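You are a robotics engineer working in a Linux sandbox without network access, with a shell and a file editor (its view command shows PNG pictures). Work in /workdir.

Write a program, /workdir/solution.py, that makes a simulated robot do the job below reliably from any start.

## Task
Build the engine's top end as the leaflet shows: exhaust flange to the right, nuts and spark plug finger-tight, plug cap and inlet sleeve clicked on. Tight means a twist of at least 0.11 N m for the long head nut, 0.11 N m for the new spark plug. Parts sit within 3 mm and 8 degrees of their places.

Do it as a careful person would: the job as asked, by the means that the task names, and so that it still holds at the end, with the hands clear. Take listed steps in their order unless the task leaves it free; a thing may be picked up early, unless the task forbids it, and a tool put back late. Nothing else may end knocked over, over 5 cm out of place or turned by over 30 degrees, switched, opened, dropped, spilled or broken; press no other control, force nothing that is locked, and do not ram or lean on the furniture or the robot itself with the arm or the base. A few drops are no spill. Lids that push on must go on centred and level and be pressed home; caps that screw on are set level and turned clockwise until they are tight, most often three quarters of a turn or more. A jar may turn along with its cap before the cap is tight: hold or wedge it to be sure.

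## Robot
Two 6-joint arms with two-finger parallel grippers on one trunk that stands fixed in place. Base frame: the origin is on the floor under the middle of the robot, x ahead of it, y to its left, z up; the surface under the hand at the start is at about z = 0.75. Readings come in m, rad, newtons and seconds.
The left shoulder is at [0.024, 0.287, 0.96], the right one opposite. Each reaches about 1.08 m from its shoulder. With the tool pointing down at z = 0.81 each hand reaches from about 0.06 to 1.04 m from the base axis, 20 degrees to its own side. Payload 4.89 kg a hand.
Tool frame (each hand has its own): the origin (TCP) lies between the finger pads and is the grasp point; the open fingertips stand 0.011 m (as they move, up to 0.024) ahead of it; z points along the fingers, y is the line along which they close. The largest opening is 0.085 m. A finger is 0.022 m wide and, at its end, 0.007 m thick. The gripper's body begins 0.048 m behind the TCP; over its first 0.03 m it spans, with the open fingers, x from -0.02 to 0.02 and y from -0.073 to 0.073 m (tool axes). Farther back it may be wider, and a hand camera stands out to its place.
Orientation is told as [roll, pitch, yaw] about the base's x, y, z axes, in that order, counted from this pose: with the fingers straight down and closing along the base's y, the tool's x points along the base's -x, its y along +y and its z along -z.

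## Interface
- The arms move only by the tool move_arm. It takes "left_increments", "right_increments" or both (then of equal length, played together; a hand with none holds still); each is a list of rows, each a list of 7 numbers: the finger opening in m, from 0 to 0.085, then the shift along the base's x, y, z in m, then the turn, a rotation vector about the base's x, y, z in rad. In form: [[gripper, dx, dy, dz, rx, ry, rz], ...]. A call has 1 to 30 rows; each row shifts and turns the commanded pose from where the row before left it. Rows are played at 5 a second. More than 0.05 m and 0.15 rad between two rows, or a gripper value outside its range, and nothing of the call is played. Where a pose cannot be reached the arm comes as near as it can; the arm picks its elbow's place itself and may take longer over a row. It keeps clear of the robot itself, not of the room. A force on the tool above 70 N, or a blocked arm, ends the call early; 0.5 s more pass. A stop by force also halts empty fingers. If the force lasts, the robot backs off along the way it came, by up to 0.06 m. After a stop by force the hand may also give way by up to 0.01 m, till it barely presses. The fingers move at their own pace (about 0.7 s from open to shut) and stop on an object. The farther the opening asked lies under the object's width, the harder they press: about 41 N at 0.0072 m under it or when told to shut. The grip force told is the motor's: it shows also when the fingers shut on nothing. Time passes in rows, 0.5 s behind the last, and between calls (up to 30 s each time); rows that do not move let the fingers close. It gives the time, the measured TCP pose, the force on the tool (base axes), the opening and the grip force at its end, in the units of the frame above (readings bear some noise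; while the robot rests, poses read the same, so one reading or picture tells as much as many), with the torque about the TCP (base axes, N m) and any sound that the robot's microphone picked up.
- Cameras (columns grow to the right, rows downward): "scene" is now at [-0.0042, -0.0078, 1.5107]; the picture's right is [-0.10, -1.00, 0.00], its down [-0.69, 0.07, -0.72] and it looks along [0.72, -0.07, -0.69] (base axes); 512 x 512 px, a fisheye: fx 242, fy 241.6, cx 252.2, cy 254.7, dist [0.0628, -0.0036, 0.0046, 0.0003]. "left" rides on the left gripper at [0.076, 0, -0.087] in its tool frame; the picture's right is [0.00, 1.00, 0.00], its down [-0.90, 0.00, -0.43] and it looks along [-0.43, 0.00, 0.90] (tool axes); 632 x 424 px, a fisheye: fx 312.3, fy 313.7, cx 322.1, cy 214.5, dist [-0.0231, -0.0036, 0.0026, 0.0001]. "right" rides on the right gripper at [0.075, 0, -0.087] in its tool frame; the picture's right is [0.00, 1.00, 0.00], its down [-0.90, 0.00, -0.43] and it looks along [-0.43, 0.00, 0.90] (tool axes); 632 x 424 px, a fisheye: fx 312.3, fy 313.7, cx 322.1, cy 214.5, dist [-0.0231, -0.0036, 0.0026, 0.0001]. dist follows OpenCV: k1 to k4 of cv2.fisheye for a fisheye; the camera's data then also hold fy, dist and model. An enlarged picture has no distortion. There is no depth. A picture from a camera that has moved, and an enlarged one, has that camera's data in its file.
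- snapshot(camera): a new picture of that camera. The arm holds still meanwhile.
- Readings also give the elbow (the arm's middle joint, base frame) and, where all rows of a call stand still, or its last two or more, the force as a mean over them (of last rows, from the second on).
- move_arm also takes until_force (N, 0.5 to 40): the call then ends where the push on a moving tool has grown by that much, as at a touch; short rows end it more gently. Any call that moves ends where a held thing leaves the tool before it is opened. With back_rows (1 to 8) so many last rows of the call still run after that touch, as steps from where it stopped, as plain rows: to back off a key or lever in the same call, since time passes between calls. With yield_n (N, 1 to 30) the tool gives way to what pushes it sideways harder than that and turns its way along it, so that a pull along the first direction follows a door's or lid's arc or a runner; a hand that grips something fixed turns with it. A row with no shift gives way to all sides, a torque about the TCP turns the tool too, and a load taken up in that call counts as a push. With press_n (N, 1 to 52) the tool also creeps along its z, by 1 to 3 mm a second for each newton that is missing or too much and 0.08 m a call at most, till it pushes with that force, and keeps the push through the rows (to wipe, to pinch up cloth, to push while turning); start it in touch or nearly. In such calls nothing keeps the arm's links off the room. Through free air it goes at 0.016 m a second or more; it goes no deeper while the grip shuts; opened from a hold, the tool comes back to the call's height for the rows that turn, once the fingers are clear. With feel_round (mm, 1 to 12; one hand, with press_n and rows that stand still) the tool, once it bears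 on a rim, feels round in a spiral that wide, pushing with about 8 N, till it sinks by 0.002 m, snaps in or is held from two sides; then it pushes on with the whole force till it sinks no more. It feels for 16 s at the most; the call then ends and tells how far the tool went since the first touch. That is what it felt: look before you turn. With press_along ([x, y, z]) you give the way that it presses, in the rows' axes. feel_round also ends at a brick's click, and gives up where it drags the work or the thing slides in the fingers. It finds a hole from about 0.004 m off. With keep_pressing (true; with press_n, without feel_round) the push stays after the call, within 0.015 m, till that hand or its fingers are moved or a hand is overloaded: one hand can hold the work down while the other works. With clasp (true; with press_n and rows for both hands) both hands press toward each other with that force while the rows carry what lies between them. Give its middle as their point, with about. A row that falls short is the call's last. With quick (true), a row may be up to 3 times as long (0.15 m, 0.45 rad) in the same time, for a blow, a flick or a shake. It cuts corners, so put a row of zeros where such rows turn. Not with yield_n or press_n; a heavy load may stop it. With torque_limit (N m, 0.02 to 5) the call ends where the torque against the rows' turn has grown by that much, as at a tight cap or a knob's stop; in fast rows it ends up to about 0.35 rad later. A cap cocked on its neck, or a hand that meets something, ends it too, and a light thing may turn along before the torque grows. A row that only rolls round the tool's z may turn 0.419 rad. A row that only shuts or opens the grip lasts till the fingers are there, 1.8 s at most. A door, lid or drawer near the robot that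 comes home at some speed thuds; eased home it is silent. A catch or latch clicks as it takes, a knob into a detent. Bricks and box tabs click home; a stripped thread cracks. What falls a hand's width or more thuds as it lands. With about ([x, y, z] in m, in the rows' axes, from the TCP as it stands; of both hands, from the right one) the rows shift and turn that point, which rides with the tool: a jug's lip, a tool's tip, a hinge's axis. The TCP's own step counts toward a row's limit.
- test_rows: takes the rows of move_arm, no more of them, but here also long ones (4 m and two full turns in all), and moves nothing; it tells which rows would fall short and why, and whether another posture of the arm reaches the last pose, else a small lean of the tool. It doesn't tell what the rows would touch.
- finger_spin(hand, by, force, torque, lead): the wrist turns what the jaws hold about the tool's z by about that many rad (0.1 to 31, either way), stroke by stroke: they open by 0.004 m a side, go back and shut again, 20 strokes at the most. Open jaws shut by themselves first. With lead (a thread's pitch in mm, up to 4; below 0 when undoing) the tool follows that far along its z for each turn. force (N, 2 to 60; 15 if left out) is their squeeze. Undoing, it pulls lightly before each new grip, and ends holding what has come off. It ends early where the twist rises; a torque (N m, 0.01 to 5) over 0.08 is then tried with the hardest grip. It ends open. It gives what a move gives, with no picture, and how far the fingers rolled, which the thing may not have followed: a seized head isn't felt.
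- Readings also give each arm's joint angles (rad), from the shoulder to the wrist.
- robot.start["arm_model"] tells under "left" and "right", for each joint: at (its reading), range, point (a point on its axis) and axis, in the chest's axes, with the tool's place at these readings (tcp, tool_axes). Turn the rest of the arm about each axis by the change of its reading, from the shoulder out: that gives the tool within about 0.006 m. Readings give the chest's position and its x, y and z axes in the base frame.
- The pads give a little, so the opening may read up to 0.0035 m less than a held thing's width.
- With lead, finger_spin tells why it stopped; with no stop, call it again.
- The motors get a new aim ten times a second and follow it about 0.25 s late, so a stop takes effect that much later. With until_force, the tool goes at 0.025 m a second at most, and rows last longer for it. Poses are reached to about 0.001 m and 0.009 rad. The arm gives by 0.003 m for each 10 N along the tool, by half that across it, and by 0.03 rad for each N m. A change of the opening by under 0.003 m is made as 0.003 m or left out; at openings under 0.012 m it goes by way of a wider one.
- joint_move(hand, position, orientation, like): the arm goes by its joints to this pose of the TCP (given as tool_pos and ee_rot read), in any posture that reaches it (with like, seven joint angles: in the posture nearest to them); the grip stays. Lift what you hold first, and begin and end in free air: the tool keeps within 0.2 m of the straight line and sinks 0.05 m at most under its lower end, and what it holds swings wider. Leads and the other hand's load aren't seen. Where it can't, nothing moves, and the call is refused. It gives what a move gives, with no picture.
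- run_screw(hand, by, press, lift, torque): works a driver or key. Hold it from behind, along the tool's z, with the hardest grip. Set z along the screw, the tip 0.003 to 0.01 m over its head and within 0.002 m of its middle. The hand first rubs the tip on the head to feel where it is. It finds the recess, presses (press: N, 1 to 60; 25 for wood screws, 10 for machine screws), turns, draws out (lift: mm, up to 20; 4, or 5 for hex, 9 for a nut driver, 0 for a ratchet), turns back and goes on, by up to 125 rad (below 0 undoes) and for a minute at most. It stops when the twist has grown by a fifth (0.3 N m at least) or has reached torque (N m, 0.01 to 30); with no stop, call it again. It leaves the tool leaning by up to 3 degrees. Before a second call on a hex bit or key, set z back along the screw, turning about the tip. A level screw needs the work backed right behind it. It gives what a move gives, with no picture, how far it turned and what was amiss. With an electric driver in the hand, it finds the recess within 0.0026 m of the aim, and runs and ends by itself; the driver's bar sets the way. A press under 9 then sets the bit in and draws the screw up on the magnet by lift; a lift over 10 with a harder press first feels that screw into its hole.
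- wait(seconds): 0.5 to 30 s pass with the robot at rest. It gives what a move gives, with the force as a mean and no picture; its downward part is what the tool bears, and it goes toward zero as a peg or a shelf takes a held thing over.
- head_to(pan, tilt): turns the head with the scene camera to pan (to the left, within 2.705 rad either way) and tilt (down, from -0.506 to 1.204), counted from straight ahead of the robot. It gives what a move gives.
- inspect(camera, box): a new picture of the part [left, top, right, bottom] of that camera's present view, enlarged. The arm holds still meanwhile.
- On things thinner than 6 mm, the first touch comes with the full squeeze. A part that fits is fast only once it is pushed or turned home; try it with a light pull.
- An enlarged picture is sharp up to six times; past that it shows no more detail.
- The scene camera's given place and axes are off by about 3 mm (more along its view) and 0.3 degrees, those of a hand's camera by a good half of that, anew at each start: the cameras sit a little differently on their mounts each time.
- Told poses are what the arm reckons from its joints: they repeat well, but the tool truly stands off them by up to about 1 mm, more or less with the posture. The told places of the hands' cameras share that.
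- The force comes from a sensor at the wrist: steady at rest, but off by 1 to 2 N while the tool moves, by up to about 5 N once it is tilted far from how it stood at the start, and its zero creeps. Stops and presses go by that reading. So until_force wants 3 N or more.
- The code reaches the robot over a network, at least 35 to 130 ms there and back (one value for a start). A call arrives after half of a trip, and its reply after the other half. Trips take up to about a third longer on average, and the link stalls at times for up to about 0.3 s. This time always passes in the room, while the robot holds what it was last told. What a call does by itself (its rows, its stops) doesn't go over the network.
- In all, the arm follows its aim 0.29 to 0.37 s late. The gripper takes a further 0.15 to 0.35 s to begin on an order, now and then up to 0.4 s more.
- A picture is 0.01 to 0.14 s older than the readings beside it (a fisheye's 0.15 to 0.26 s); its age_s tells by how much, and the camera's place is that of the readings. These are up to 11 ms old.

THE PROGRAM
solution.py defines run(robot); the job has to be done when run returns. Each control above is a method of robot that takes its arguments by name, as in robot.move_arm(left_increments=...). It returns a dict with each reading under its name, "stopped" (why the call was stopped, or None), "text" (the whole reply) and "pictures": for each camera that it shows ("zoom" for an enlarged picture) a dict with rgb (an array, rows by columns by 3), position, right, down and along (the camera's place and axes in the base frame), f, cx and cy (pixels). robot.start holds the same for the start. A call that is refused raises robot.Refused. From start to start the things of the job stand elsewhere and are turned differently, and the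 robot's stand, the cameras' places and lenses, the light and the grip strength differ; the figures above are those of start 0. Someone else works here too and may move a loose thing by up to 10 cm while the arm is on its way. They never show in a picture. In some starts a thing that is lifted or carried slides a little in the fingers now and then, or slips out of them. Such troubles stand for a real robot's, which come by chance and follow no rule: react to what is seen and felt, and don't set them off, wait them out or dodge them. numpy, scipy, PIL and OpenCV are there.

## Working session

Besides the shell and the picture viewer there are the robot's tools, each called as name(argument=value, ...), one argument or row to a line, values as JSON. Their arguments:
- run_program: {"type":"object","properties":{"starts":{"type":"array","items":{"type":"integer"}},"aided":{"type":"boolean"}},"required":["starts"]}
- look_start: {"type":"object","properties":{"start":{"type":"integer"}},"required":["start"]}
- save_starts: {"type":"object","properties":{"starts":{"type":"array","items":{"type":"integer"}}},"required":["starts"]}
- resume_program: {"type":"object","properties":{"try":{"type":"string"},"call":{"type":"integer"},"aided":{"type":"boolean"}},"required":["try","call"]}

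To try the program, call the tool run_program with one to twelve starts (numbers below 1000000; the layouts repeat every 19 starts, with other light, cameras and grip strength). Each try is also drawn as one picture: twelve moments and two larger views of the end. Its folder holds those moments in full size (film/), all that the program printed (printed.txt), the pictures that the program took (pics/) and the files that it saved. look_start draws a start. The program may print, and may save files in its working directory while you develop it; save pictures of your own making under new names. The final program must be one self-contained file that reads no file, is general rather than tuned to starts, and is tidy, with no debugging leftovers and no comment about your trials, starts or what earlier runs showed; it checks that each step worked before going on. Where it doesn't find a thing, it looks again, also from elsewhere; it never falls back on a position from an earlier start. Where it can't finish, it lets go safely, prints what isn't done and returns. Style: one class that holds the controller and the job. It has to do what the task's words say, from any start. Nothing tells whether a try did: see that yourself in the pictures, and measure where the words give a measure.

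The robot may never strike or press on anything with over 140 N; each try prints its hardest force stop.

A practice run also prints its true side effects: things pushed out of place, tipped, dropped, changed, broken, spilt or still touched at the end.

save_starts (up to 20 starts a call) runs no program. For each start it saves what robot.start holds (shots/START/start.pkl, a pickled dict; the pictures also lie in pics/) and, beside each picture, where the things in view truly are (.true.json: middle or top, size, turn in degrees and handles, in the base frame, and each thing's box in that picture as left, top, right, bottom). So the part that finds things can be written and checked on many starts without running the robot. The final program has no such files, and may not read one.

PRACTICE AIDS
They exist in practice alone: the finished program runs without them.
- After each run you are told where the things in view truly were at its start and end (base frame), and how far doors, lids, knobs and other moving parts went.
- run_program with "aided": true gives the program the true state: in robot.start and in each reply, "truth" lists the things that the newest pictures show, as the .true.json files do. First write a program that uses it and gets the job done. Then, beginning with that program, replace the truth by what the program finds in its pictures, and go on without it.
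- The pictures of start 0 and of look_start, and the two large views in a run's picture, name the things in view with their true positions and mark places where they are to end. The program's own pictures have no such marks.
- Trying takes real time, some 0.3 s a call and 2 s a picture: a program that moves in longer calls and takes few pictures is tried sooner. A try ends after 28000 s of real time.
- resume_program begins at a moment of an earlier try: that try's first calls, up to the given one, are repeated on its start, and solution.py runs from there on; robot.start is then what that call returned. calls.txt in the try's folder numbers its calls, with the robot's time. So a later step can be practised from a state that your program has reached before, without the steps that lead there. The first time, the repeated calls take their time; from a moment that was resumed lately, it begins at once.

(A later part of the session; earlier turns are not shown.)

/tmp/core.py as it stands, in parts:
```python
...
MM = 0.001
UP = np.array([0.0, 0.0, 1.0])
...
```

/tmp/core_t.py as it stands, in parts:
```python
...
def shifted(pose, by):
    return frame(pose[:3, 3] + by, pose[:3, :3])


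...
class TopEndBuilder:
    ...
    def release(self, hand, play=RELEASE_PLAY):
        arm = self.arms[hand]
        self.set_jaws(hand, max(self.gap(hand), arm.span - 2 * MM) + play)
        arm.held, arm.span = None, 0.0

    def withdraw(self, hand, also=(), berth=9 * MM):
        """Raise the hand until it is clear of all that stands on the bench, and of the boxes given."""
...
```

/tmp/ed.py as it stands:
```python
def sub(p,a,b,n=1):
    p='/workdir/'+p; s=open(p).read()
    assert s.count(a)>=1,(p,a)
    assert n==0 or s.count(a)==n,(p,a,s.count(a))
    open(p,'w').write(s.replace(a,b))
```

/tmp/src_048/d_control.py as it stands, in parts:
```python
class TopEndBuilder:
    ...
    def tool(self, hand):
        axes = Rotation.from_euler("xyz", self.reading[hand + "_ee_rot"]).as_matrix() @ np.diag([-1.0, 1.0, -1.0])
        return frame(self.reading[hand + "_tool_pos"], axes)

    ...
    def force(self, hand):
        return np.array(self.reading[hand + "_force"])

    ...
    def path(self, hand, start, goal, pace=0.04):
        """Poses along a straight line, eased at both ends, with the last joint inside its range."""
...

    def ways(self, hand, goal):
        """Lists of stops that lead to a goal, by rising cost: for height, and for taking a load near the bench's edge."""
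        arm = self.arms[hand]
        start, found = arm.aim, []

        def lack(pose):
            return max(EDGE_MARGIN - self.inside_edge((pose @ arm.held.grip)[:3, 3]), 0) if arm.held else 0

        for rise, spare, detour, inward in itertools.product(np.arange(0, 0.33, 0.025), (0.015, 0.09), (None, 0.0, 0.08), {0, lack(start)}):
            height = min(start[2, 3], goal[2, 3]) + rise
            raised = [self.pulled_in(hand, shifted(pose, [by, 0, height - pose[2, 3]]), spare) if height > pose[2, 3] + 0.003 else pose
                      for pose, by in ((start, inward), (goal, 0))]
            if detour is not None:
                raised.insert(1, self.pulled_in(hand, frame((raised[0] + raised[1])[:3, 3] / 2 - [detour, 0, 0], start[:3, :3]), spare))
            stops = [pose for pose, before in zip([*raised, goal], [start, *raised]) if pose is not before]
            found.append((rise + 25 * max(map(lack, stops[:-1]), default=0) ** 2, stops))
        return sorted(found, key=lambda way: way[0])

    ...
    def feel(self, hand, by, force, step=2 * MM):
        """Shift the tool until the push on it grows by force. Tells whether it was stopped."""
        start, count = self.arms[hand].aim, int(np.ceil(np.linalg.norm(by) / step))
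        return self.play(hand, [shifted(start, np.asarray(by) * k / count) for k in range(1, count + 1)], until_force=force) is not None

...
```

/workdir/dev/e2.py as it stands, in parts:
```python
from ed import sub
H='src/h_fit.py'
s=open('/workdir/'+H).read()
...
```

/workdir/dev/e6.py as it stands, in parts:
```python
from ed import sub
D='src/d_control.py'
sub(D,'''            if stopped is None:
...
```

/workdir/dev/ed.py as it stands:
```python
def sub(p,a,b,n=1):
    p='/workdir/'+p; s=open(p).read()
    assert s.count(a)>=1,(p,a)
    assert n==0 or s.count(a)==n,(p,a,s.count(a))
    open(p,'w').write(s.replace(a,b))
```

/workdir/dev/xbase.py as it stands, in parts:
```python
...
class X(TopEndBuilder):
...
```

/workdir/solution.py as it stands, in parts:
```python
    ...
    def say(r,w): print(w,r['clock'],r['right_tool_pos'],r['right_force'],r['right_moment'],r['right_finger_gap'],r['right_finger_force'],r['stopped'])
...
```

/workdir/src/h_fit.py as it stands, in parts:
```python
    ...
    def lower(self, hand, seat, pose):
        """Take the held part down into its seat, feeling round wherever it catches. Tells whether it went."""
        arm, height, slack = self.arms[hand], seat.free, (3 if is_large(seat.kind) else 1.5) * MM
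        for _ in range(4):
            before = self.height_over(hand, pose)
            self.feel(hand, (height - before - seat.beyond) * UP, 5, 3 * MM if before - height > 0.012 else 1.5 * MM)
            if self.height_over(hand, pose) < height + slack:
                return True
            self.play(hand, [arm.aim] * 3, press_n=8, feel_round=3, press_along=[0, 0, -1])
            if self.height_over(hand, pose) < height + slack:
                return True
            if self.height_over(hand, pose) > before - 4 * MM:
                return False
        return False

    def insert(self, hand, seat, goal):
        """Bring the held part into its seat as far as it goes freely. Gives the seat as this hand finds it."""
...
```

```bash
cd /workdir; cat src/f_plan.py src/e2_survey.py src/e1_station.py
```

```text
    # ------------------------------------------------------------ choosing hand and grip

    def station_cost(self, hand, tool, opening, rise, boxes):
        """How awkward it is to work at a tool pose and come to it from rise above; inf if it cannot be done."""
        raised = shifted(tool, rise * UP)
        if self.room(hand, tool, boxes[:1], opening) < -MM or self.room(hand, raised, boxes, opening) < 2 * MM:
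            return np.inf
        room = self.room(hand, tool, boxes[1:], opening)
        if room < -0.5 * MM:
            return np.inf
        spare = min(self.spare_reach(hand, tool), self.spare_reach(hand, raised))
        return (0.5 * np.exp(-room / (6 * MM)) + 0.6 * np.exp(-spare / 0.015)
                + 0.03 * abs(self.roll(hand, tool)) + 0.5 * max(abs(self.roll(hand, tool)) - 2.5, 0))

    def picks(self, part):
        """The ways to take hold of a part. A grip that has failed twice on it as it lies is left out while there are others."""
        sort, boxes, found = part.kind, self.obstacles(but=part), []
        failed = [move.grip for move in self.mishaps if np.allclose(move.part.pose, part.pose, atol=0.05)]
        for hand, grip in itertools.product(HANDS, sort.grips if is_upright(part.pose) else sort.side_grips):
            rises = [(pose, self.headroom(pose @ grip.tool, grip.width)) for pose in likenesses(sort, part.pose)]
            grasps = [(pose, shifted(pose @ grip.tool, rise * UP), rise / grip.spare) for pose, rise in rises if rise < grip.spare]
            for play in (PICK_PLAY, PICK_PLAY / 2):
                costs = [(self.station_cost(hand, grasp, grip.width + play, 0.03, boxes) + 2 * shallow
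                          + 2 * max(angle_between(grasp[:3, 2], -UP) - 0.6, 0), pose, grasp) for pose, grasp, shallow in grasps]
                cost, start, grasp = min(costs, key=lambda pick: pick[0], default=(np.inf, None, None))
                if cost < np.inf and self.room(hand, grasp, boxes[1:], grip.width) > -0.5 * MM:
                    cost += grip.cost + 0.3 * (play < PICK_PLAY) + 0.3 * (self.arms[hand].base[1] * (start - self.engine)[1, 3] < 0)
                    cost += 0.3 * (len(failed) + sum(move.grip is grip and move.hand == hand for move in self.mishaps))
                    found.append(SimpleNamespace(cost=cost, part=part, hand=hand, grip=grip, start=start, opening=grip.width + play))
                    break
        return [pick for pick in found if sum(pick.grip is grip for grip in failed) < 2] or found

    def moves(self, picks, goals, rise):
        """The ways to bring a part, taken in one of these ways, to one of the goal poses; the easiest first."""
        boxes, found = self.obstacles(but=picks[0].part) if picks else [], []
        for pick, goal in itertools.product(picks, goals):
            cost = self.station_cost(pick.hand, goal @ pick.grip.tool, pick.grip.width + RELEASE_PLAY, rise, boxes)
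            if cost < np.inf:
                found.append(SimpleNamespace(**{**vars(pick), "cost": pick.cost + cost}, goal=goal, fits=False))
        return sorted(found, key=lambda move: move.cost)

    def headroom(self, tool, width):
        """How much a grasp has to be raised to keep the fingertips off the bench and the boards on it."""
        tips = carry(inverse(self.engine) @ tool, [[x, side * (width / 2 + out), tip_reach(width)] for x in np.linspace(-0.011, 0.011, 5)
                                                   for side in (-1, 1) for out in (0, PICK_PLAY / 2 + 7 * MM)])
        low, high = np.array(BOARDS).transpose(1, 0, 2) * MM
        over = ((tips[:, None] > low - MM) & (tips[:, None] < high + MM))[..., :2].all(-1)
        return max(((over * high[:, 2]).max(1) + 0.3 * MM - tips[:, 2]).max(), 0)

    def fitting_move(self, part, seat):
        """The easiest way to take a part straight to its seat, or None.

        What is to be screwed has to be held in line with the tool; at full stretch it may lean a little.
        """
        picks = self.picks(part) if is_upright(part.pose) else []
        picks = [pick for pick in picks if seat.finish != "screw" or pick.grip.tool[2, 2] < -0.999]
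        for lean in (0, 0.02, 0.04)[:1 + 2 * (seat.finish == "screw")]:
            place = shifted(self.engine @ seat.pose, seat.let_go * UP)
            goals = [frame(place[:3, 3], turn([0, -lean, 0]) @ pose[:3, :3]) for pose in likenesses(part.kind, place)]
            for move in self.moves(picks, goals, seat.entry - seat.let_go + 6 * MM):
                move.fits = True
                return move
        return None

    def free_spots(self, part):
        """Places on the bench with room round them and well inside its edge, the handiest first."""
        spots = carry(self.engine, [(x, y, 0) for x in np.arange(-0.15, 0.13, 0.02) for y in np.arange(-0.46, 0.26, 0.02)])
        inside = self.inside_edge(spots) - part.kind.high[0]
        room = box_distances(spots + 2 * MM * UP, self.obstacles(but=part)[1:]).min(1) - part.kind.high[0] * 1.3
        way = sum(np.linalg.norm(spots - pose[:3, 3], axis=1) for pose in (part.pose, self.engine))
        order = np.argsort(0.5 * way + 0.3 * inside - 5 * np.minimum(room, 0.045) - 4 * np.minimum(inside, 0.07))
        chosen = []
        for spot in spots[order][(room[order] > 0.012) & (inside[order] > 0.01)]:
            if all(np.linalg.norm(spot - other) > 0.05 for other in chosen):
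                chosen.append(spot)
        return chosen[:14]

    def staging_move(self, part, seat, lay=True):
        """A way to set a part down so that it can be taken to its seat from there, or None."""
        sort, picks, yaws = part.kind, self.picks(part), degrees(0, 360, 15)
        spots = self.free_spots(part) if picks else []
        for spot in spots:
            for move in self.moves(picks, [upright(spot, yaw) for yaw in yaws], 0.03)[:1 + 20 * (sort.period > 2)]:
                if self.fitting_move(SimpleNamespace(kind=sort, pose=move.goal, was=getattr(part, "was", part)), seat):
                    return move
        for spot in spots[:5] if lay and not is_upright(part.pose) else []:
            goals = [lying(spot + sort.lies_at * UP - heading(yaw) * sort.height / 2, yaw) for yaw in yaws[::2]]
            for move in self.moves(picks, goals, 0.03)[:3]:
                if self.staging_move(SimpleNamespace(kind=sort, pose=move.goal, was=part), seat, False):
                    return move
        return None

    def next_move(self, parts, seat):
        """The best next move with one of these parts on the way to a seat, or None."""
        direct = [move for move in (self.fitting_move(part, seat) for part in parts) if move]
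        if direct:
            return min(direct, key=lambda move: move.cost)
        parts = sorted(parts, key=lambda part: min([pick.cost for pick in self.picks(part)], default=np.inf))
        for lay, part in itertools.product((False, True), parts):
            move = self.staging_move(part, seat, lay)
            if move:
                return move
        return None

    def clearing_move(self, parts):
        """A move that takes away a close neighbour of one of these parts, or None."""
        gaps = [(box_distances(middle_of(part.kind, part.pose)[None], solids(other.kind, other.pose)).min() - part.kind.radius, other)
                for part in parts for other in self.loose if other.kind is not part.kind and other.kind.height > 5 * MM]
        for gap, other in sorted(gaps, key=lambda pair: pair[0])[:3]:
            move = gap < 0.035 and self.staging_move(other, seat_for(other.kind))
            if move:
                return move
        return None

    # ------------------------------------------------------------ keeping track of the loose parts

    def parts_of(self, sort):
        return [part for part in self.loose if part.kind is sort]

    def still_loose(self, sort):
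        return sort.count - sum(part.kind is sort for part in self.fitted)

    def rested(self, pattern, pose, eye):
        """A sighted pose, raised along the line of sight onto what lies under it; None if it cannot be there."""
        middle = middle_of(pattern.kind, pose)
        under = (middle * [1, 1, 0] + (self.engine[2, 3] + MM) * UP)[None]
        if pattern.holder:
            return pose if box_distances(under, [box(self.engine, *pattern.holder)])[0, 0] < 2 * MM else None
        bases = self.fixtures + solids(ENGINE, self.engine)
        on_rack = is_large(pattern.kind) and box_distances(under, [box(self.engine, *GASKET_RACK)])[0, 0] < 2 * MM
        if box_distances(under - 2 * MM * UP, bases[:1])[0, 0] > 0 or (on_rack and pattern.kind.height < 5 * MM):
            return None
        level = max([b[0][2] + b[2][2] - self.engine[2, 3] for b, gap in zip(bases, box_distances(under, bases)[0]) if gap < 0], default=0)
        return shifted(pose, (eye - middle) * level / (eye - middle)[2]) if level < 5 * MM else None

    def screens(self, view, large):
        """The boxes that may hide a large or a small part in a picture."""
        parts = self.fitted + [part for part in self.loose if is_large(part.kind) and not large]
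        return (self.fixtures[1 + len(HOLDERS):] + solids(ENGINE, self.engine)[1:] + view.fingers
                + [b for part in parts for b in solids(part.kind, part.pose)])

    def take_stock(self, view, centre, reach, sought=(), lenience=1.0):
        """Bring the list of loose parts up to date with a picture. The kinds sought may lie any way."""
        eye, centre = view.pose[:3, 3], np.array([*centre[:2], self.engine[2, 3]])
        for large in (True, False):
            screens, seen = self.screens(view, large), []
            plan = plan_of(view, centre, reach + (0.08 if large else 0.04), (2 if large else 0.8) * MM)
            blank_out(plan, screens)

            def in_plain_sight(part, margin):
                middle = middle_of(part.kind, part.pose)
                rim = middle + ring(margin * part.kind.radius, count=8)[:, :3]
                return (is_large(part.kind) == large and abs(middle - centre)[:2].max() < reach + 0.01 * (1 - margin)
                        and in_picture(view, rim).all() and not hidden(rim, eye, screens).any())

            for pattern in PART_LOOKS:
                sort = pattern.kind
                wanted = pattern.usual or sort in sought or any(part.pattern is pattern for part in self.loose)
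                if not wanted or not self.still_loose(sort) or is_large(sort) != large:
                    continue
                for score, pose in matches(plan, pattern, reach, self.still_loose(sort) + 1):
                    part = sighting(sort, self.rested(pattern, pose, eye), eye, pattern, score / pattern.fair)
                    if part.score > (lenience if sort in sought else 1) and part.pose is not None and in_plain_sight(part, 0.5):
                        seen.append(part)
            self.loose = distinct(seen + [part for part in self.loose if not in_plain_sight(part, 1.3)])

    def hands_for(self, point):
        """The hands, the one on the point's side first."""
        return HANDS if point[1] > 0.04 else HANDS[::-1]

    def survey(self, sought, near, effort):
        """Look over the bench, beginning near a point, until all parts of the kinds sought are known.

        With more effort the views come from other sides and fainter matches count.
        """
        aims = carry(self.engine, [(x - 0.02 * effort, y + 0.05 * (effort % 2), 0) for x in (-0.08, 0.1 + 0.04 * effort)
                                   for y in (0.33, 0.17, -0.06, -0.26, -0.46)]).tolist()
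        aims += [[*near[:2], self.engine[2, 3]]] * (len(sought) == 1)
        while aims and any(sum(part.score > 1 for part in self.parts_of(sort)) < self.still_loose(sort) for sort in sought):
            aims.sort(key=lambda aim: np.linalg.norm(np.subtract(aim, near)) + 0.2 * ((aim[1] > 0.04) != (near[1] > 0.04)))
            near = np.array(aims.pop(0))
            for hand in self.hands_for(near):
                self.arms[hand].opening = WIDE_OPEN
                view = self.look_from_above(hand, near, 0.17, 0.35, 0.22, np.pi + [0, 0, 1.3, -1.3][effort % 4])
                if view is not None:
                    self.take_stock(view, near, 0.14, sought if effort else (), 0.75 if effort > 1 else 1)
                    break

    # ------------------------------------------------------------ the bench and the engine

    def obstacles(self, but=None):
        """Everything that a hand has to keep clear of, as boxes; the first is the bench."""
        parts = [part for part in self.loose + self.fitted if part is not getattr(but, "was", but)]
        return [*self.fixtures, *solids(ENGINE, self.engine), *[b for part in parts for b in solids(part.kind, part.pose)]]

    def inside_edge(self, points):
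        """How far points lie behind the bench's front edge."""
        return carry(inverse(self.engine), points)[..., 0] - BENCH[0][0] * MM

    def overviews(self):
        """The head camera's pictures: an enlarged one that leaves out the dark floor and so is well exposed, and the whole."""
        view = make_view(self.robot.snapshot(camera="scene")["pictures"]["scene"])
        (left, _), (right, bottom) = np.sort(project(view, [(0.6, y, BENCH_HEIGHT) for y in (-0.36, 0.3)]), axis=0)
        part = np.clip([left, bottom - (right - left), right, bottom], 0, len(view.image) - 1)
        return make_view(self.robot.inspect(camera="scene", box=part.astype(int).tolist())["pictures"]["zoom"]), view

    def find_station(self):
        """Find the engine and the leaflet with the head's camera, and map the workplace round them."""
        for pan, tilt in [(None, None), (0, 0.75), (0.3, 0.75), (-0.3, 0.75), (0, 0.55)]:
            if pan is not None:
                for hand in HANDS:
                    self.glide(hand, self.parking(hand))
                self.robot.head_to(pan=pan, tilt=tilt)
            for view in self.overviews():
                engines = matches(plan_of(view, np.array([0.8, 0, BENCH_HEIGHT]), 0.6, 4 * MM), ENGINE_LOOK, 0.4, 4)
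                if not engines or engines[0][0] < 0.3:
                    continue
                engine = engines[0][1]
                sheets = matches(plan_of(view, carry(engine, [0.22, 0, 0]), 0.6, 4 * MM), SHEET_LOOK, 0.22, 4)
                if sheets and sheets[0][0] > 0.24:
                    self.sheet = shifted(sheets[0][1], -engine[:3, 3])
                    return self.move_map(engine)
        raise Unfinished("the engine and its leaflet are not in sight")

    def move_map(self, engine):
        self.engine = engine
        self.fixtures = [box(engine, *corners) for corners in [BENCH, *HOLDERS, *WALLS]] + solids(SHEET, shifted(self.sheet, engine[:3, 3]))

    def vantage(self, hand, roll):
        """A tool pose over the engine with this turn of the wrist, drawn back until it is clear."""
        for back in np.arange(0, 0.1, 0.01):
            pose = self.pulled_in(hand, self.rolled(hand, carry(self.engine, [-back, 0, 0.225]), -UP, roll))
            if self.room(hand, pose, self.obstacles()) > 0.025:
                break
        return pose

    def calibrate(self, hand):
        """Measure the engine and the mount of the hand's camera together.

        Views of the engine at several turns of the wrist give the camera's tilt, and a view of
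        the fingers gives its place.
        """
        arm = self.arms[hand]
        self.take_over(hand)
        arm.opening = 0.055
        views = []
        for roll in (-2.1, 0, 2.1):
            self.travel(hand, self.vantage(hand, roll))
            views.append(self.look(hand, carry(self.engine, [-0.01, 0, 0.09]), 0.125))
        fingers = self.look(hand, self.tool(hand)[:3, 3], 0.048)
        strips = placed(fingers.tool, finger_edges(self.gap(hand)))
        found = matches(plan_of(views[1], self.engine[:3, 3], 0.2, 1.5 * MM), ENGINE_LOOK, 0.03, 1)
        engine, correction = found[0][1] if found else self.engine, frame()
        for reaches in ((8, 5, 3, 2), (3, 3, 2, 1.5, 1, 0.7, 0.5, 0.5)):
            rough = reaches[0] > 3
            seen = [seen_edges(ENGINE, engine, view) for view in views]
            seen = [edges[edges[:, 2] < 5 * MM] if rough else edges for edges in seen]

            def changed(values):
                return correction @ frame(values[:3], turn(values[3:6])), nudged(engine, values[6:12], np.eye(3), engine[:3, 3])

            def scene(values):
                mount, pose = changed(values)
                pairs = [(view, placed(shifted(pose, offset), edges))
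                         for view, edges, offset in zip(views, seen, values[12:].reshape(-1, 3))]
                return [(remounted(view, mount), edges) for view, edges in pairs + [(fingers, strips)] * (not rough)]

            spread = [0.002] * 3 + [0.005] * 3 + [0.005] * 3 + [0.001, 0.001, 0.01] + [1e-6 if rough else 0.001] * 3 * len(views)
            values, quality = fit_edges(scene, spread, reaches, sweep=False)
            correction, engine = changed(values)
        arm.correction = arm.correction @ correction
        arm.engine = upright(carry(engine, [0, 0, 0.12]) - 0.12 * UP, yaw_of(engine))
        return quality
```

```bash
cd /workdir; python3 - <<'E'
import glob,re,numpy as np
rows=[]
for f in sorted(glob.glob('runs/04[678]_start*/printed.txt')):
    L=open(f).read().split('\n'); part=None
    for i,l in enumerate(L):
        m=re.match(r'===== (\d+) (.*)',l)
        if m: part=m.group(2)
        if 'feel_round' in l:
            F=np.array(re.search(r'F \[([^\]]*)\]',l).group(1).split(),float)
            rows.append((np.hypot(F[0],F[1]),F[2],part,f.split('/')[1],l[:200]))
print(len(rows))
from collections import Counter
print(Counter(r[2] for r in rows))
for r in sorted(rows,key=lambda r:-r[0])[:25]: print(f'{r[0]:.1f} {r[1]:.1f}',r[2],r[3],r[4][:170])
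E
cat dev/res.py; cat dev/state.txt; cat dev/xbase.py | head -80
```

```text
153
Counter({'hollow dowel': 74, 'long head nut': 25, 'inlet sleeve': 13, 'red plug cap': 12, 'cylinder barrel': 10, 'copper head gasket': 10, 'head washer': 6, 'cylinder head': 3})
43.7 10.8 hollow dowel 048_start84  181.1 #61 r press_n=8 feel_round=3: tcp [-37.1  40.6  76.7] part [-31.9  31.4  47. ] F [39.2 19.3 10.8] gap 11.5/43.0 the right tool went since the first touch: [-0.0005
12.6 4.4 inlet sleeve 046_start69 1963.9 #619 r press_n=8 feel_round=3: tcp [-86.2  -1.   82.2] part [-82.4   0.4  43.3] F [12.2  3.2  4.4] gap 35.0/14.3 the right tool went since the first touch: [-0.002
12.5 -3.2 cylinder barrel 047_start79  348.9 #139 l press_n=8 feel_round=3: tcp [ -0.6  40.4 133.7] part [ 0.3 -1.6 50. ] F [ 8.4 -9.3 -3.2] gap 25.9/30.8 the left tool went since the first touch: [-0.0005, 0
10.3 7.6 hollow dowel 046_start66  248.2 #90 r press_n=8 feel_round=3: tcp [ 33.4 -44.   76.1] part [ 32.5 -32.1  47.5] F [8.1 6.3 7.6] gap 11.5/42.2 the right tool went since the first touch: [-0.0005, -
7.8 -2.8 cylinder barrel 046_start69  361.9 #146 l press_n=8 feel_round=3: tcp [-39.9  -0.9 134.5] part [ 0.8 -0.4 49.7] F [-7.  -3.5 -2.8] gap 25.5/33.5 the left tool went since the first touch: [0.0001, -0
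6.6 8.6 hollow dowel 046_start71  224.9 #84 r press_n=8 feel_round=3: tcp [ 34.3 -41.2  76.6] part [ 32.4 -32.8  47.5] F [-4.4  4.9  8.6] gap 11.5/42.3 the right tool went since the first touch: [-0.0003
6.5 -4.7 cylinder barrel 047_start78  359.1 #142 l press_n=8 feel_round=3: tcp [-40.2  -2.6 133.8] part [ 1.4 -2.3 49.9] F [ 4.8  4.4 -4.7] gap 25.5/34.9 the left tool went since the first touch: [-0.0001, -
5.8 -0.2 inlet sleeve 048_start94 2550.4 #837 r press_n=8 feel_round=3: tcp [-86.3  -0.3  81.5] part [-82.2   0.6  44.6] F [ 5.5  1.9 -0.2] gap 34.9/18.8 the right tool went since the first touch: [-0.000
5.7 -8.0 cylinder barrel 046_start63  357.4 #143 l press_n=8 feel_round=3: tcp [  1.6  40.5 135.6] part [ 2.1 -2.6 51.8] F [ 5.7  0.3 -8. ] gap 25.6/34.6 the left tool went since the first touch: [-0.0014, 0
5.3 -0.5 cylinder barrel 047_start72  366.6 #145 l press_n=8 feel_round=3: tcp [-40.4  -0.5 133.8] part [ 2.1 -0.3 50.7] F [ 0.1  5.3 -0.5] gap 25.7/40.4 the left tool went since the first touch: [-0.001, -0
5.3 0.7 cylinder barrel 048_start89  437.9 #183 l press_n=8 feel_round=3: tcp [-41.7   0.2 133.1] part [ 1.7 -0.7 49.5] F [ 5.2 -1.   0.7] gap 26.0/35.5 the left tool went since the first touch: [-0.0018, 0
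5.3 2.6 hollow dowel 047_start81  173.6 #61 r press_n=8 feel_round=3: tcp [-35.5  42.8  77.9] part [-33.1  33.2  47.8] F [4.9 2.  2.6] gap 11.7/38.8 
5.1 -8.8 cylinder barrel 046_start53  359.7 #144 l press_n=8 feel_round=3: tcp [-42.1   0.2 132.1] part [ 1.2 -0.2 48.7] F [ 4.2 -2.9 -8.8] gap 25.6/37.5 the left tool went since the first touch: [-0.0016, 0
4.9 2.5 hollow dowel 048_start92  213.8 #85 r press_n=8 feel_round=3: tcp [ 35.2 -42.2  84.8] part [ 32.2 -32.2  55.3] F [-2.7 -4.1  2.5] gap 11.6/30.5 
4.7 -1.6 inlet sleeve 046_start64 2112.9 #701 r press_n=8 feel_round=3: tcp [-81.4   0.2  80.7] part [-77.5   0.5  43.2] F [ 4.2  2.2 -1.6] gap 34.7/18.3 the right tool went since the first touch: [0.0026
4.6 2.4 hollow dowel 048_start84  242.6 #90 r press_n=8 feel_round=3: tcp [ 34.5 -40.9 102.8] part [ 32.1 -33.2  74.7] F [ 3.2 -3.3  2.4] gap 11.5/42.8 stops so far: 1, the hardest at 84 N
4.3 7.4 hollow dowel 047_start73  237.0 #89 r press_n=8 feel_round=3: tcp [ 35.5 -42.3  76. ] part [ 33.6 -32.9  47.1] F [-4.3  0.1  7.4] gap 11.5/32.8 the right tool went since the first touch: [0.0003,
4.2 2.0 hollow dowel 046_start70  245.3 #87 r press_n=8 feel_round=3: tcp [ 32.8 -45.7  85.7] part [ 32.9 -33.3  56.1] F [1.8 3.8 2. ] gap 11.5/34.3 
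4.2 1.2 cylinder head 046_start63  467.6 #195 l press_n=8 feel_round=3: tcp [-27.4   0.1 166.5] part [  1.2   0.8 125. ] F [-0.8  4.1  1.2] gap 32.3/34.7 the left tool went since the first touch: [-0.0006
3.9 1.3 hollow dowel 046_start65  222.2 #88 r press_n=8 feel_round=3: tcp [ 34.7 -42.4 103.6] part [ 32.3 -33.6  74.6] F [ 3.5 -1.7  1.3] gap 11.5/31.8 
3.8 2.1 hollow dowel 046_start70  160.6 #57 r press_n=8 feel_round=3: tcp [-42.7  38.3 166. ] part [-32.6  32.5 135.6] F [2.8 2.6 2.1] gap 11.5/34.4 the right tool went since the first touch: [0.0009, -0
3.4 2.5 hollow dowel 047_start79  223.1 #86 r press_n=8 feel_round=3: tcp [ 34.6 -42.6  82. ] part [ 32.4 -33.2  53. ] F [-2.3 -2.5  2.5] gap 11.5/30.6 
3.1 -0.6 hollow dowel 046_start68  217.9 #85 r press_n=8 feel_round=3: tcp [ 38.2 -41.   84.3] part [ 33.2 -32.2  55.1] F [ 2.7 -1.5 -0.6] gap 11.5/39.1 the right tool went since the first touch: [0.0003,
3.0 1.9 hollow dowel 046_start63  227.3 #88 r press_n=8 feel_round=3: tcp [ 35.1 -43.1  85.6] part [ 32.5 -33.4  55.5] F [2.7 1.2 1.9] gap 11.5/35.0 
2.9 1.3 red plug cap 048_start88 1937.4 #616 r press_n=8 feel_round=3: tcp [  1.1   1.6 207.5] part [  1.9   1.8 167.4] F [-1.5 -2.5  1.3] gap 19.6/40.7 the right tool went since the first touch: [0.0008
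def run(robot):
    state=open('/workdir/dev/state.txt').read().strip()
    b=X(robot,'/workdir/runs/'+state+'.state')
    b.reading=b.robot.wait(seconds=0.5)
    try:
        for seat in LEAFLET[len(b.fitted):]: b.install(seat)
    except (Setback,Unfinished) as e: print('STOPPED',e)
    for h in HANDS: b.park(h)
020_start0/n2
sys.path.insert(0,'/workdir')
import traceback
_fit_part=fit_part
LOG=SimpleNamespace(n=0,tag='')
def fit_part(sort,pose,views,spread,axes=np.eye(3),screens=()):
    p,q=_fit_part(sort,pose,views,spread,axes,screens); v=views[-1]; LOG.n+=1
    name=f"{LOG.n:03d}_{sort.name.split()[-1]}_{sys._getframe(1).f_code.co_name}"
    if sys._getframe(1).f_code.co_name!='fit_in_seat' or q>.25: print(f"    fit {name} q {q:.2f} d {np.round(axes.T@(middle_of(sort,p)-middle_of(sort,pose))*1000,1)} t {np.round(np.degrees(axes.T@turn_between(pose[:3,:3],p[:3,:3])),1)}")
    if sys._getframe(1).f_code.co_name=='fit_in_seat' and q<.25: return p,q
    if not hasattr(v,'name'): v.name=name; dumpview(v,name)
    pickle.dump(dict(view=v.name,views=[getattr(w,'name',None) for w in views],kind=sort.name,start=pose,end=p,spread=spread,axes=axes,screens=list(screens),q=q),open(name+'.fit','wb'))
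    return p,q
class Spy:
    def __init__(s,robot): s._r=robot; s.start=robot.start; s.Refused=robot.Refused; s.n=0
    def __getattr__(s,name):
        f=getattr(s._r,name)
        def g(**k):
            s.n+=1; r=f(**k)
            if name=='finger_spin': s.owner.reading=r; s.owner.say(k['hand'],'spin')
            return r
        return g
BY={k.name:k for k in KINDS}
class X(TopEndBuilder):
    def __init__(s,robot,state=None):
        robot=Spy(robot); robot.owner=s
        if not state: return super().__init__(robot)
        st=pickle.load(open(state,'rb')); robot.n=st.pop('calls'); s.__dict__.update(st); s.robot=robot; s.reading=robot.start; s.mishaps=[]
        for p in s.loose+s.fitted+[a.held for a in s.arms.values() if a.held]: p.kind=BY[p.kind]
        for p in s.loose: p.pattern=None if p.pattern is None else PART_LOOKS[p.pattern]
    def save(s,name):
        st={k:v for k,v in s.__dict__.items() if k not in('robot','reading','mishaps')}; st['calls']=s.robot.n
        cp=lambda p:SimpleNamespace(**{**vars(p),'kind':p.kind.name})
        st['loose']=[cp(p) for p in s.loose]; st['fitted']=[cp(p) for p in s.fitted]
        for p in st['loose']: p.views=[]; p.pattern=None if p.pattern is None else [q is p.pattern for q in PART_LOOKS].index(True)
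        st['arms']={h:SimpleNamespace(**{**vars(a),'held':a.held and cp(a.held)}) for h,a in s.arms.items()}
        pickle.dump(st,open(name+'.state','wb')); print('STATE',name,'call',s.robot.n,'clock',s.reading['clock'])
    def mm(s,p): return np.round((np.asarray(p)-s.engine[:3,3])*1000,1)
    def say(s,hand,what):
        r=s.reading; t=s.tool(hand); a=s.arms[hand]
        txt=' | '.join(l.split(';')[0] for l in r.get('text','').split('\n') if not l.startswith(('left','right','clock','chest','head'))).replace('the force on the tool changed by as much as was asked','FORCE')
        part=f" part {s.mm((t@a.held.grip)[:3,3])}" if a.held else ''
        print(f"{r['clock']:6.1f} #{s.robot.n} {hand[0]} {what}: tcp {s.mm(t[:3,3])}{part} F {np.round(s.force(hand),1)} gap {s.gap(hand)*1000:.1f}/{r[hand+'_finger_force']} {txt}")
    def play(s,hand,poses,**o):
        r=super().play(hand,poses,**o)
        if o or r or 'sound' in s.reading['text']: s.say(hand,' '.join(f'{k}={v}' for k,v in o.items() if k!='press_along'))
        return r
    def set_jaws(s,hand,o): super().set_jaws(hand,o); s.say(hand,f'jaws {o*1000:.1f}')
    def settle(s,hand,g): super().settle(hand,g); s.say(hand,f'settled {np.round((s.tool(hand)-g)[:3,3]*1000,1)}')
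    def shot(s,hand,point,radius,name):
        v=s.look(hand,np.array(point),radius); LOG.n+=1; dumpview(v,f'{LOG.n:03d}_{name}'); return v
    def travel(s,hand,goal,*a):
        try: super().travel(hand,goal,*a)
        except Setback as e:
            if 'no clear' in str(e): print('TRAVEL FAIL',why(s,hand,s.arms[hand].aim),'->',why(s,hand,goal))
            raise
    def take_stock(s,view,centre,reach,sought=(),lenience=1.0):
        old=list(s.loose); super().take_stock(view,centre,reach,sought,lenience); LOG.n+=1
        dumpview(view,f'{LOG.n:03d}_stock',aim=centre,engine=s.engine,sheet=s.sheet)
        mid=lambda p:middle_of(p.kind,p.pose)
        d=lambda p:f"{p.kind.name.split()[-1]}{'L'*is_lying(p.pose)}{s.mm(mid(p))[:2].round().astype(int).tolist()}{p.score:.1f}"
        new=lambda A,B:[d(p) for p in A if not any(q.kind is p.kind and np.linalg.norm(mid(p)-mid(q))<.006 for q in B)]
        print(f"    stock {LOG.n:03d} at {s.mm(centre)[:2].round()} +",*new(s.loose,old),'-',*new(old,s.loose))
    def pick(s,m):
        print(f"  pick {m.part.kind.name} {m.hand} at {s.mm(middle_of(m.part.kind,m.start))} lean {np.degrees(angle_between((m.start@m.grip.tool)[:3,2],-UP)):.0f} w {m.grip.width*1000:.0f}/{m.opening*1000:.0f} cost {m.cost:.1f} ->",'seat' if m.fits else (s.mm(m.goal[:3,3]),'L'*is_lying(m.goal)))
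        super().pick(m)
    def find_in_seat(s,hand,seat):
        f=super().find_in_seat(hand,seat)
        print('  SEAT',seat.kind.name,None if f is None else (np.round((f-seat.pose)[:3,3]*1000,1),round(np.degrees(angle_between(f[:3,2],UP)),1))); return f
    def install(s,seat):
        s.save(f'n{len(s.fitted)}'); print('=====',len(s.fitted),seat.kind.name); super().install(seat)
    def calibrate(s,hand):
        q=super().calibrate(hand); print('cal',hand,round(q,2),s.arms[hand].engine[:3,3]); return q
```

```bash
cd /workdir; cat solution.py | tail -12; sed -n 55,66p runs/048_start84/calls.txt; python3 - <<'E'
import sys; sys.path.insert(0,'/workdir/dev')
from ed import sub
sub('src/d_control.py','''    def ways(self, hand, goal):''','''    def ease_off(self, hand):
        """Yield to a sideways push on the tool until little of it is left."""
        arm = self.arms[hand]
        for _ in range(3):
            push = self.force(hand) * [1, 1, 0]
            if np.linalg.norm(push) < 9:
                return
            self.play(hand, [shifted(arm.aim, 0.09 * MM * push)] * 3)
            arm.aim = self.tool(hand)

    def ways(self, hand, goal):''')
sub('src/h_fit.py','''feel_round=3, press_along=[0, 0, -1])
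''','''feel_round=3, press_along=[0, 0, -1])
            self.ease_off(hand)
''')
E
cat > dev/x_ease.py <<'E'
def run(robot):
    b=X(robot,'/workdir/runs/048_start84/n0.state'); hand='right'; arm=b.arms[hand]
    b.reading=robot.start
    arm.aim=b.tool(hand); arm.opening=0.0; arm.span=11.5*MM
    b.say(hand,'start')
    _p=b.play
    def play(h,poses,**o):
        r=_p(h,poses,**o); b.say(h,'play'); return r
    b.play=play
    b.ease_off(hand); b.say(hand,'eased')
    b.release(hand)
    for k in range(4):
        b.feel(hand,5*MM*UP,12,2*MM)
    b.withdraw(hand)
E
./build.sh dev/x_ease.py
```

```text
import numpy as np
def run(robot):
    def say(r,w): print(w,r['clock'],r['right_tool_pos'],r['right_force'],r['right_moment'],r['right_finger_gap'],r['right_finger_force'],r['stopped'])
    say(robot.start,'start')
    robot.inspect(camera='right',box=[220,150,430,360])
    for k in range(8):
        r=robot.move_arm(right_increments=[[0.0165,0,0,0.003,0,0,0]]*2+[[0.0165,0,0,0,0,0,0]],until_force=12); say(r,k)
        robot.inspect(camera='right',box=[220,150,430,360])
55 141.7 s inspect
56 143.2 s move_arm
57 144.5 s move_arm
58 146.2 s move_arm
59 159.5 s move_arm
60 160.7 s move_arm
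61 181.1 s move_arm
62 181.2 s inspect
63 183.8 s move_arm
64 185.9 s move_arm
65 187.3 s move_arm
66 189.7 s move_arm
2124 solution.py
```

resume_program(
  try="048_start84",
  call=61,
  aided=true,
)

```text
start 84: the program ran to its end; ended at 196 s after 9 calls; force stops 0; side effects: none; picture: runs/050_start84/film.png
truly, at the start (base frame, m): green foot gasket middle [0.805, 0.265, 0.763], turned -90.0 degrees; cylinder barrel middle [0.688, 0.127, 0.785], turned -94.0 degrees; copper head gasket middle [0.682, 0.265, 0.763], turned -90.0 degrees; cylinder head middle [0.835, 0.134, 0.765], turned -18.0 degrees; hollow dowel middle [0.733, -0.427, 0.758], turned 68.0 degrees; head washer middle [0.743, -0.218, 0.763], turned -90.0 degrees; head washer middle [0.651, -0.218, 0.763], turned -90.0 degrees; head washer middle [0.697, -0.218, 0.763], turned -90.0 degrees; head washer middle [0.789, -0.218, 0.763], turned -90.0 degrees; long head nut middle [0.656, -0.309, 0.756], turned 41.0 degrees; long head nut middle [0.736, -0.283, 0.756], turned 39.0 degrees; long head nut middle [0.895, -0.291, 0.756], turned -82.0 degrees; long head nut middle [0.828, -0.333, 0.756], turned 43.0 degrees; new spark plug middle [0.81, -0.476, 0.76], turned 151.0 degrees; red plug cap middle [0.88, -0.393, 0.76], turned -15.0 degrees; inlet sleeve middle [0.749, -0.361, 0.766], turned 42.0 degrees
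truly, at the end (base frame, m): green foot gasket middle [0.805, 0.265, 0.763], turned -90.0 degrees; cylinder barrel middle [0.688, 0.127, 0.785], turned -94.0 degrees; copper head gasket middle [0.682, 0.265, 0.763], turned -90.0 degrees; cylinder head middle [0.835, 0.134, 0.765], turned -18.0 degrees; hollow dowel middle [0.856, -0.213, 0.758], turned 58.0 degrees; hollow dowel middle [0.742, -0.038, 0.806], turned -154.0 degrees; head washer middle [0.743, -0.218, 0.763], turned -90.0 degrees; head washer middle [0.651, -0.218, 0.763], turned -90.0 degrees; head washer middle [0.697, -0.218, 0.763], turned -90.0 degrees; head washer middle [0.789, -0.218, 0.763], turned -90.0 degrees; long head nut middle [0.656, -0.309, 0.756], turned 41.0 degrees; long head nut middle [0.736, -0.283, 0.756], turned 39.0 degrees; long head nut middle [0.895, -0.291, 0.756], turned -82.0 degrees; long head nut middle [0.828, -0.333, 0.756], turned 43.0 degrees; new spark plug middle [0.81, -0.476, 0.76], turned 151.0 degrees; red plug cap middle [0.88, -0.393, 0.76], turned -15.0 degrees
 181.1 #39 r start: tcp [-37.1  40.6  76.8] F [39.2 19.3 10.8] gap 11.5/43.4 the right tool went since the first touch: [-0.0005, 0.0002, -0.001]
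 182.4 #40 r play: tcp [-37.   40.7  76.7] F [24.6 12.8 12.7] gap 11.5/42.9 
 183.8 #41 r play: tcp [-36.9  40.7  76.7] F [16.7  8.1 14.2] gap 11.5/42.7 
 185.2 #42 r play: tcp [-36.8  40.8  76.6] F [10.   3.8 15.2] gap 11.5/42.4 
 185.2 #42 r eased: tcp [-36.8  40.8  76.6] F [10.   3.8 15.2] gap 11.5/42.4 
 187.8 #43 r play: tcp [-36.8  40.8  76.7] F [ 0.4 -0.9 -1.9] gap 16.8/0.0 
 187.8 #43 r jaws 16.5: tcp [-36.8  40.8  76.7] F [ 0.4 -0.9 -1.9] gap 16.8/0.0 
 189.1 #44 r until_force=12: tcp [-39.   39.7  74. ] F [5.  1.4 3.3] gap 17.3/2.5 
 189.1 #44 r play: tcp [-39.   39.7  74. ] F [5.  1.4 3.3] gap 17.3/2.5 
 190.5 #45 r until_force=12: tcp [-39.   38.6  75.9] F [ 4.3  0.2 -3.2] gap 17.3/2.1 
 190.5 #45 r play: tcp [-39.   38.6  75.9] F [ 4.3  0.2 -3.2] gap 17.3/2.1 
 191.8 #46 r until_force=12: tcp [-39.1  38.4  81. ] F [ 5.7  0.6 -4.3] gap 17.3/2.3 
 191.8 #46 r play: tcp [-39.1  38.4  81. ] F [ 5.7  0.6 -4.3] gap 17.3/2.3 
 193.2 #47 r until_force=12: tcp [-39.4  38.1  84.2] F [ 5.7  1.2 -6.8] gap 17.3/3.4 
 193.2 #47 r play: tcp [-39.4  38.1  84.2] F [ 5.7  1.2 -6.8] gap 17.3/3.4 
 195.9 #48 r play: tcp [-40.3  37.8 175.1] F [-0.1 -1.3 -2.3] gap 16.8/0.1
```

```bash
cd /workdir; python3 - <<'E'
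import sys; sys.path.insert(0,'/workdir/dev')
from ed import sub
sub('src/d_control.py','np.linalg.norm(push) < 9:','np.linalg.norm(push) < 6:')
sub('src/d_control.py','0.09 * MM * push','0.2 * MM * push')
E
./build.sh dev/x_ease.py
```

```text
2124 solution.py
```

resume_program(
  try="048_start84",
  call=61,
  aided=true,
)

```text
start 84: the program ran to its end; ended at 195 s after 8 calls; force stops 0; side effects: none; picture: runs/051_start84/film.png
truly, at the start (base frame, m): green foot gasket middle [0.805, 0.265, 0.763], turned -90.0 degrees; cylinder barrel middle [0.688, 0.127, 0.785], turned -94.0 degrees; copper head gasket middle [0.682, 0.265, 0.763], turned -90.0 degrees; cylinder head middle [0.835, 0.134, 0.765], turned -18.0 degrees; hollow dowel middle [0.733, -0.427, 0.758], turned 68.0 degrees; head washer middle [0.743, -0.218, 0.763], turned -90.0 degrees; head washer middle [0.651, -0.218, 0.763], turned -90.0 degrees; head washer middle [0.697, -0.218, 0.763], turned -90.0 degrees; head washer middle [0.789, -0.218, 0.763], turned -90.0 degrees; long head nut middle [0.656, -0.309, 0.756], turned 41.0 degrees; long head nut middle [0.736, -0.283, 0.756], turned 39.0 degrees; long head nut middle [0.895, -0.291, 0.756], turned -82.0 degrees; long head nut middle [0.828, -0.333, 0.756], turned 43.0 degrees; new spark plug middle [0.81, -0.476, 0.76], turned 151.0 degrees; red plug cap middle [0.88, -0.393, 0.76], turned -15.0 degrees; inlet sleeve middle [0.749, -0.361, 0.766], turned 42.0 degrees
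truly, at the end (base frame, m): green foot gasket middle [0.805, 0.265, 0.763], turned -90.0 degrees; cylinder barrel middle [0.688, 0.127, 0.785], turned -94.0 degrees; copper head gasket middle [0.682, 0.265, 0.763], turned -90.0 degrees; cylinder head middle [0.835, 0.134, 0.765], turned -18.0 degrees; hollow dowel middle [0.856, -0.213, 0.758], turned 58.0 degrees; hollow dowel middle [0.743, -0.038, 0.806], turned -154.0 degrees; head washer middle [0.743, -0.218, 0.763], turned -90.0 degrees; head washer middle [0.651, -0.218, 0.763], turned -90.0 degrees; head washer middle [0.697, -0.218, 0.763], turned -90.0 degrees; head washer middle [0.789, -0.218, 0.763], turned -90.0 degrees; long head nut middle [0.656, -0.309, 0.756], turned 41.0 degrees; long head nut middle [0.736, -0.283, 0.756], turned 39.0 degrees; long head nut middle [0.895, -0.291, 0.756], turned -82.0 degrees; long head nut middle [0.828, -0.333, 0.756], turned 43.0 degrees; new spark plug middle [0.81, -0.476, 0.76], turned 151.0 degrees; red plug cap middle [0.88, -0.393, 0.76], turned -15.0 degrees
 181.1 #39 r start: tcp [-37.1  40.6  76.8] F [39.2 19.3 10.8] gap 11.5/43.4 the right tool went since the first touch: [-0.0005, 0.0002, -0.001]
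 182.4 #40 r play: tcp [-36.8  40.8  76.6] F [11.   4.  15.1] gap 11.5/43.1 
 183.8 #41 r play: tcp [-36.8  40.8  76.6] F [ 3.7  2.1 16.9] gap 11.5/42.7 
 183.8 #41 r eased: tcp [-36.8  40.8  76.6] F [ 3.7  2.1 16.9] gap 11.5/42.7 
 186.4 #42 r play: tcp [-36.8  40.8  76.7] F [ 0.6 -1.1 -2.2] gap 16.8/0.1 
 186.4 #42 r jaws 16.5: tcp [-36.8  40.8  76.7] F [ 0.6 -1.1 -2.2] gap 16.8/0.1 
 187.8 #43 r until_force=12: tcp [-37.7  40.   74.4] F [0.4 0.4 3.5] gap 16.8/0.0 
 187.8 #43 r play: tcp [-37.7  40.   74.4] F [0.4 0.4 3.5] gap 16.8/0.0 
 189.1 #44 r until_force=12: tcp [-37.5  38.9  76.5] F [ 0.7 -1.1 -1.7] gap 16.8/0.0 
 189.1 #44 r play: tcp [-37.5  38.9  76.5] F [ 0.7 -1.1 -1.7] gap 16.8/0.0 
 190.5 #45 r until_force=12: tcp [-37.5  38.8  81.4] F [-0.3 -1.7 -2.5] gap 16.8/0.1 
 190.5 #45 r play: tcp [-37.5  38.8  81.4] F [-0.3 -1.7 -2.5] gap 16.8/0.1 
 191.8 #46 r until_force=12: tcp [-37.6  38.9  87. ] F [ 0.3 -1.  -2.7] gap 16.8/0.0 
 191.8 #46 r play: tcp [-37.6  38.9  87. ] F [ 0.3 -1.  -2.7] gap 16.8/0.0 
 194.6 #47 r play: tcp [-37.9  39.4 175. ] F [ 0.  -1.6 -2.7] gap 16.8/0.1
```

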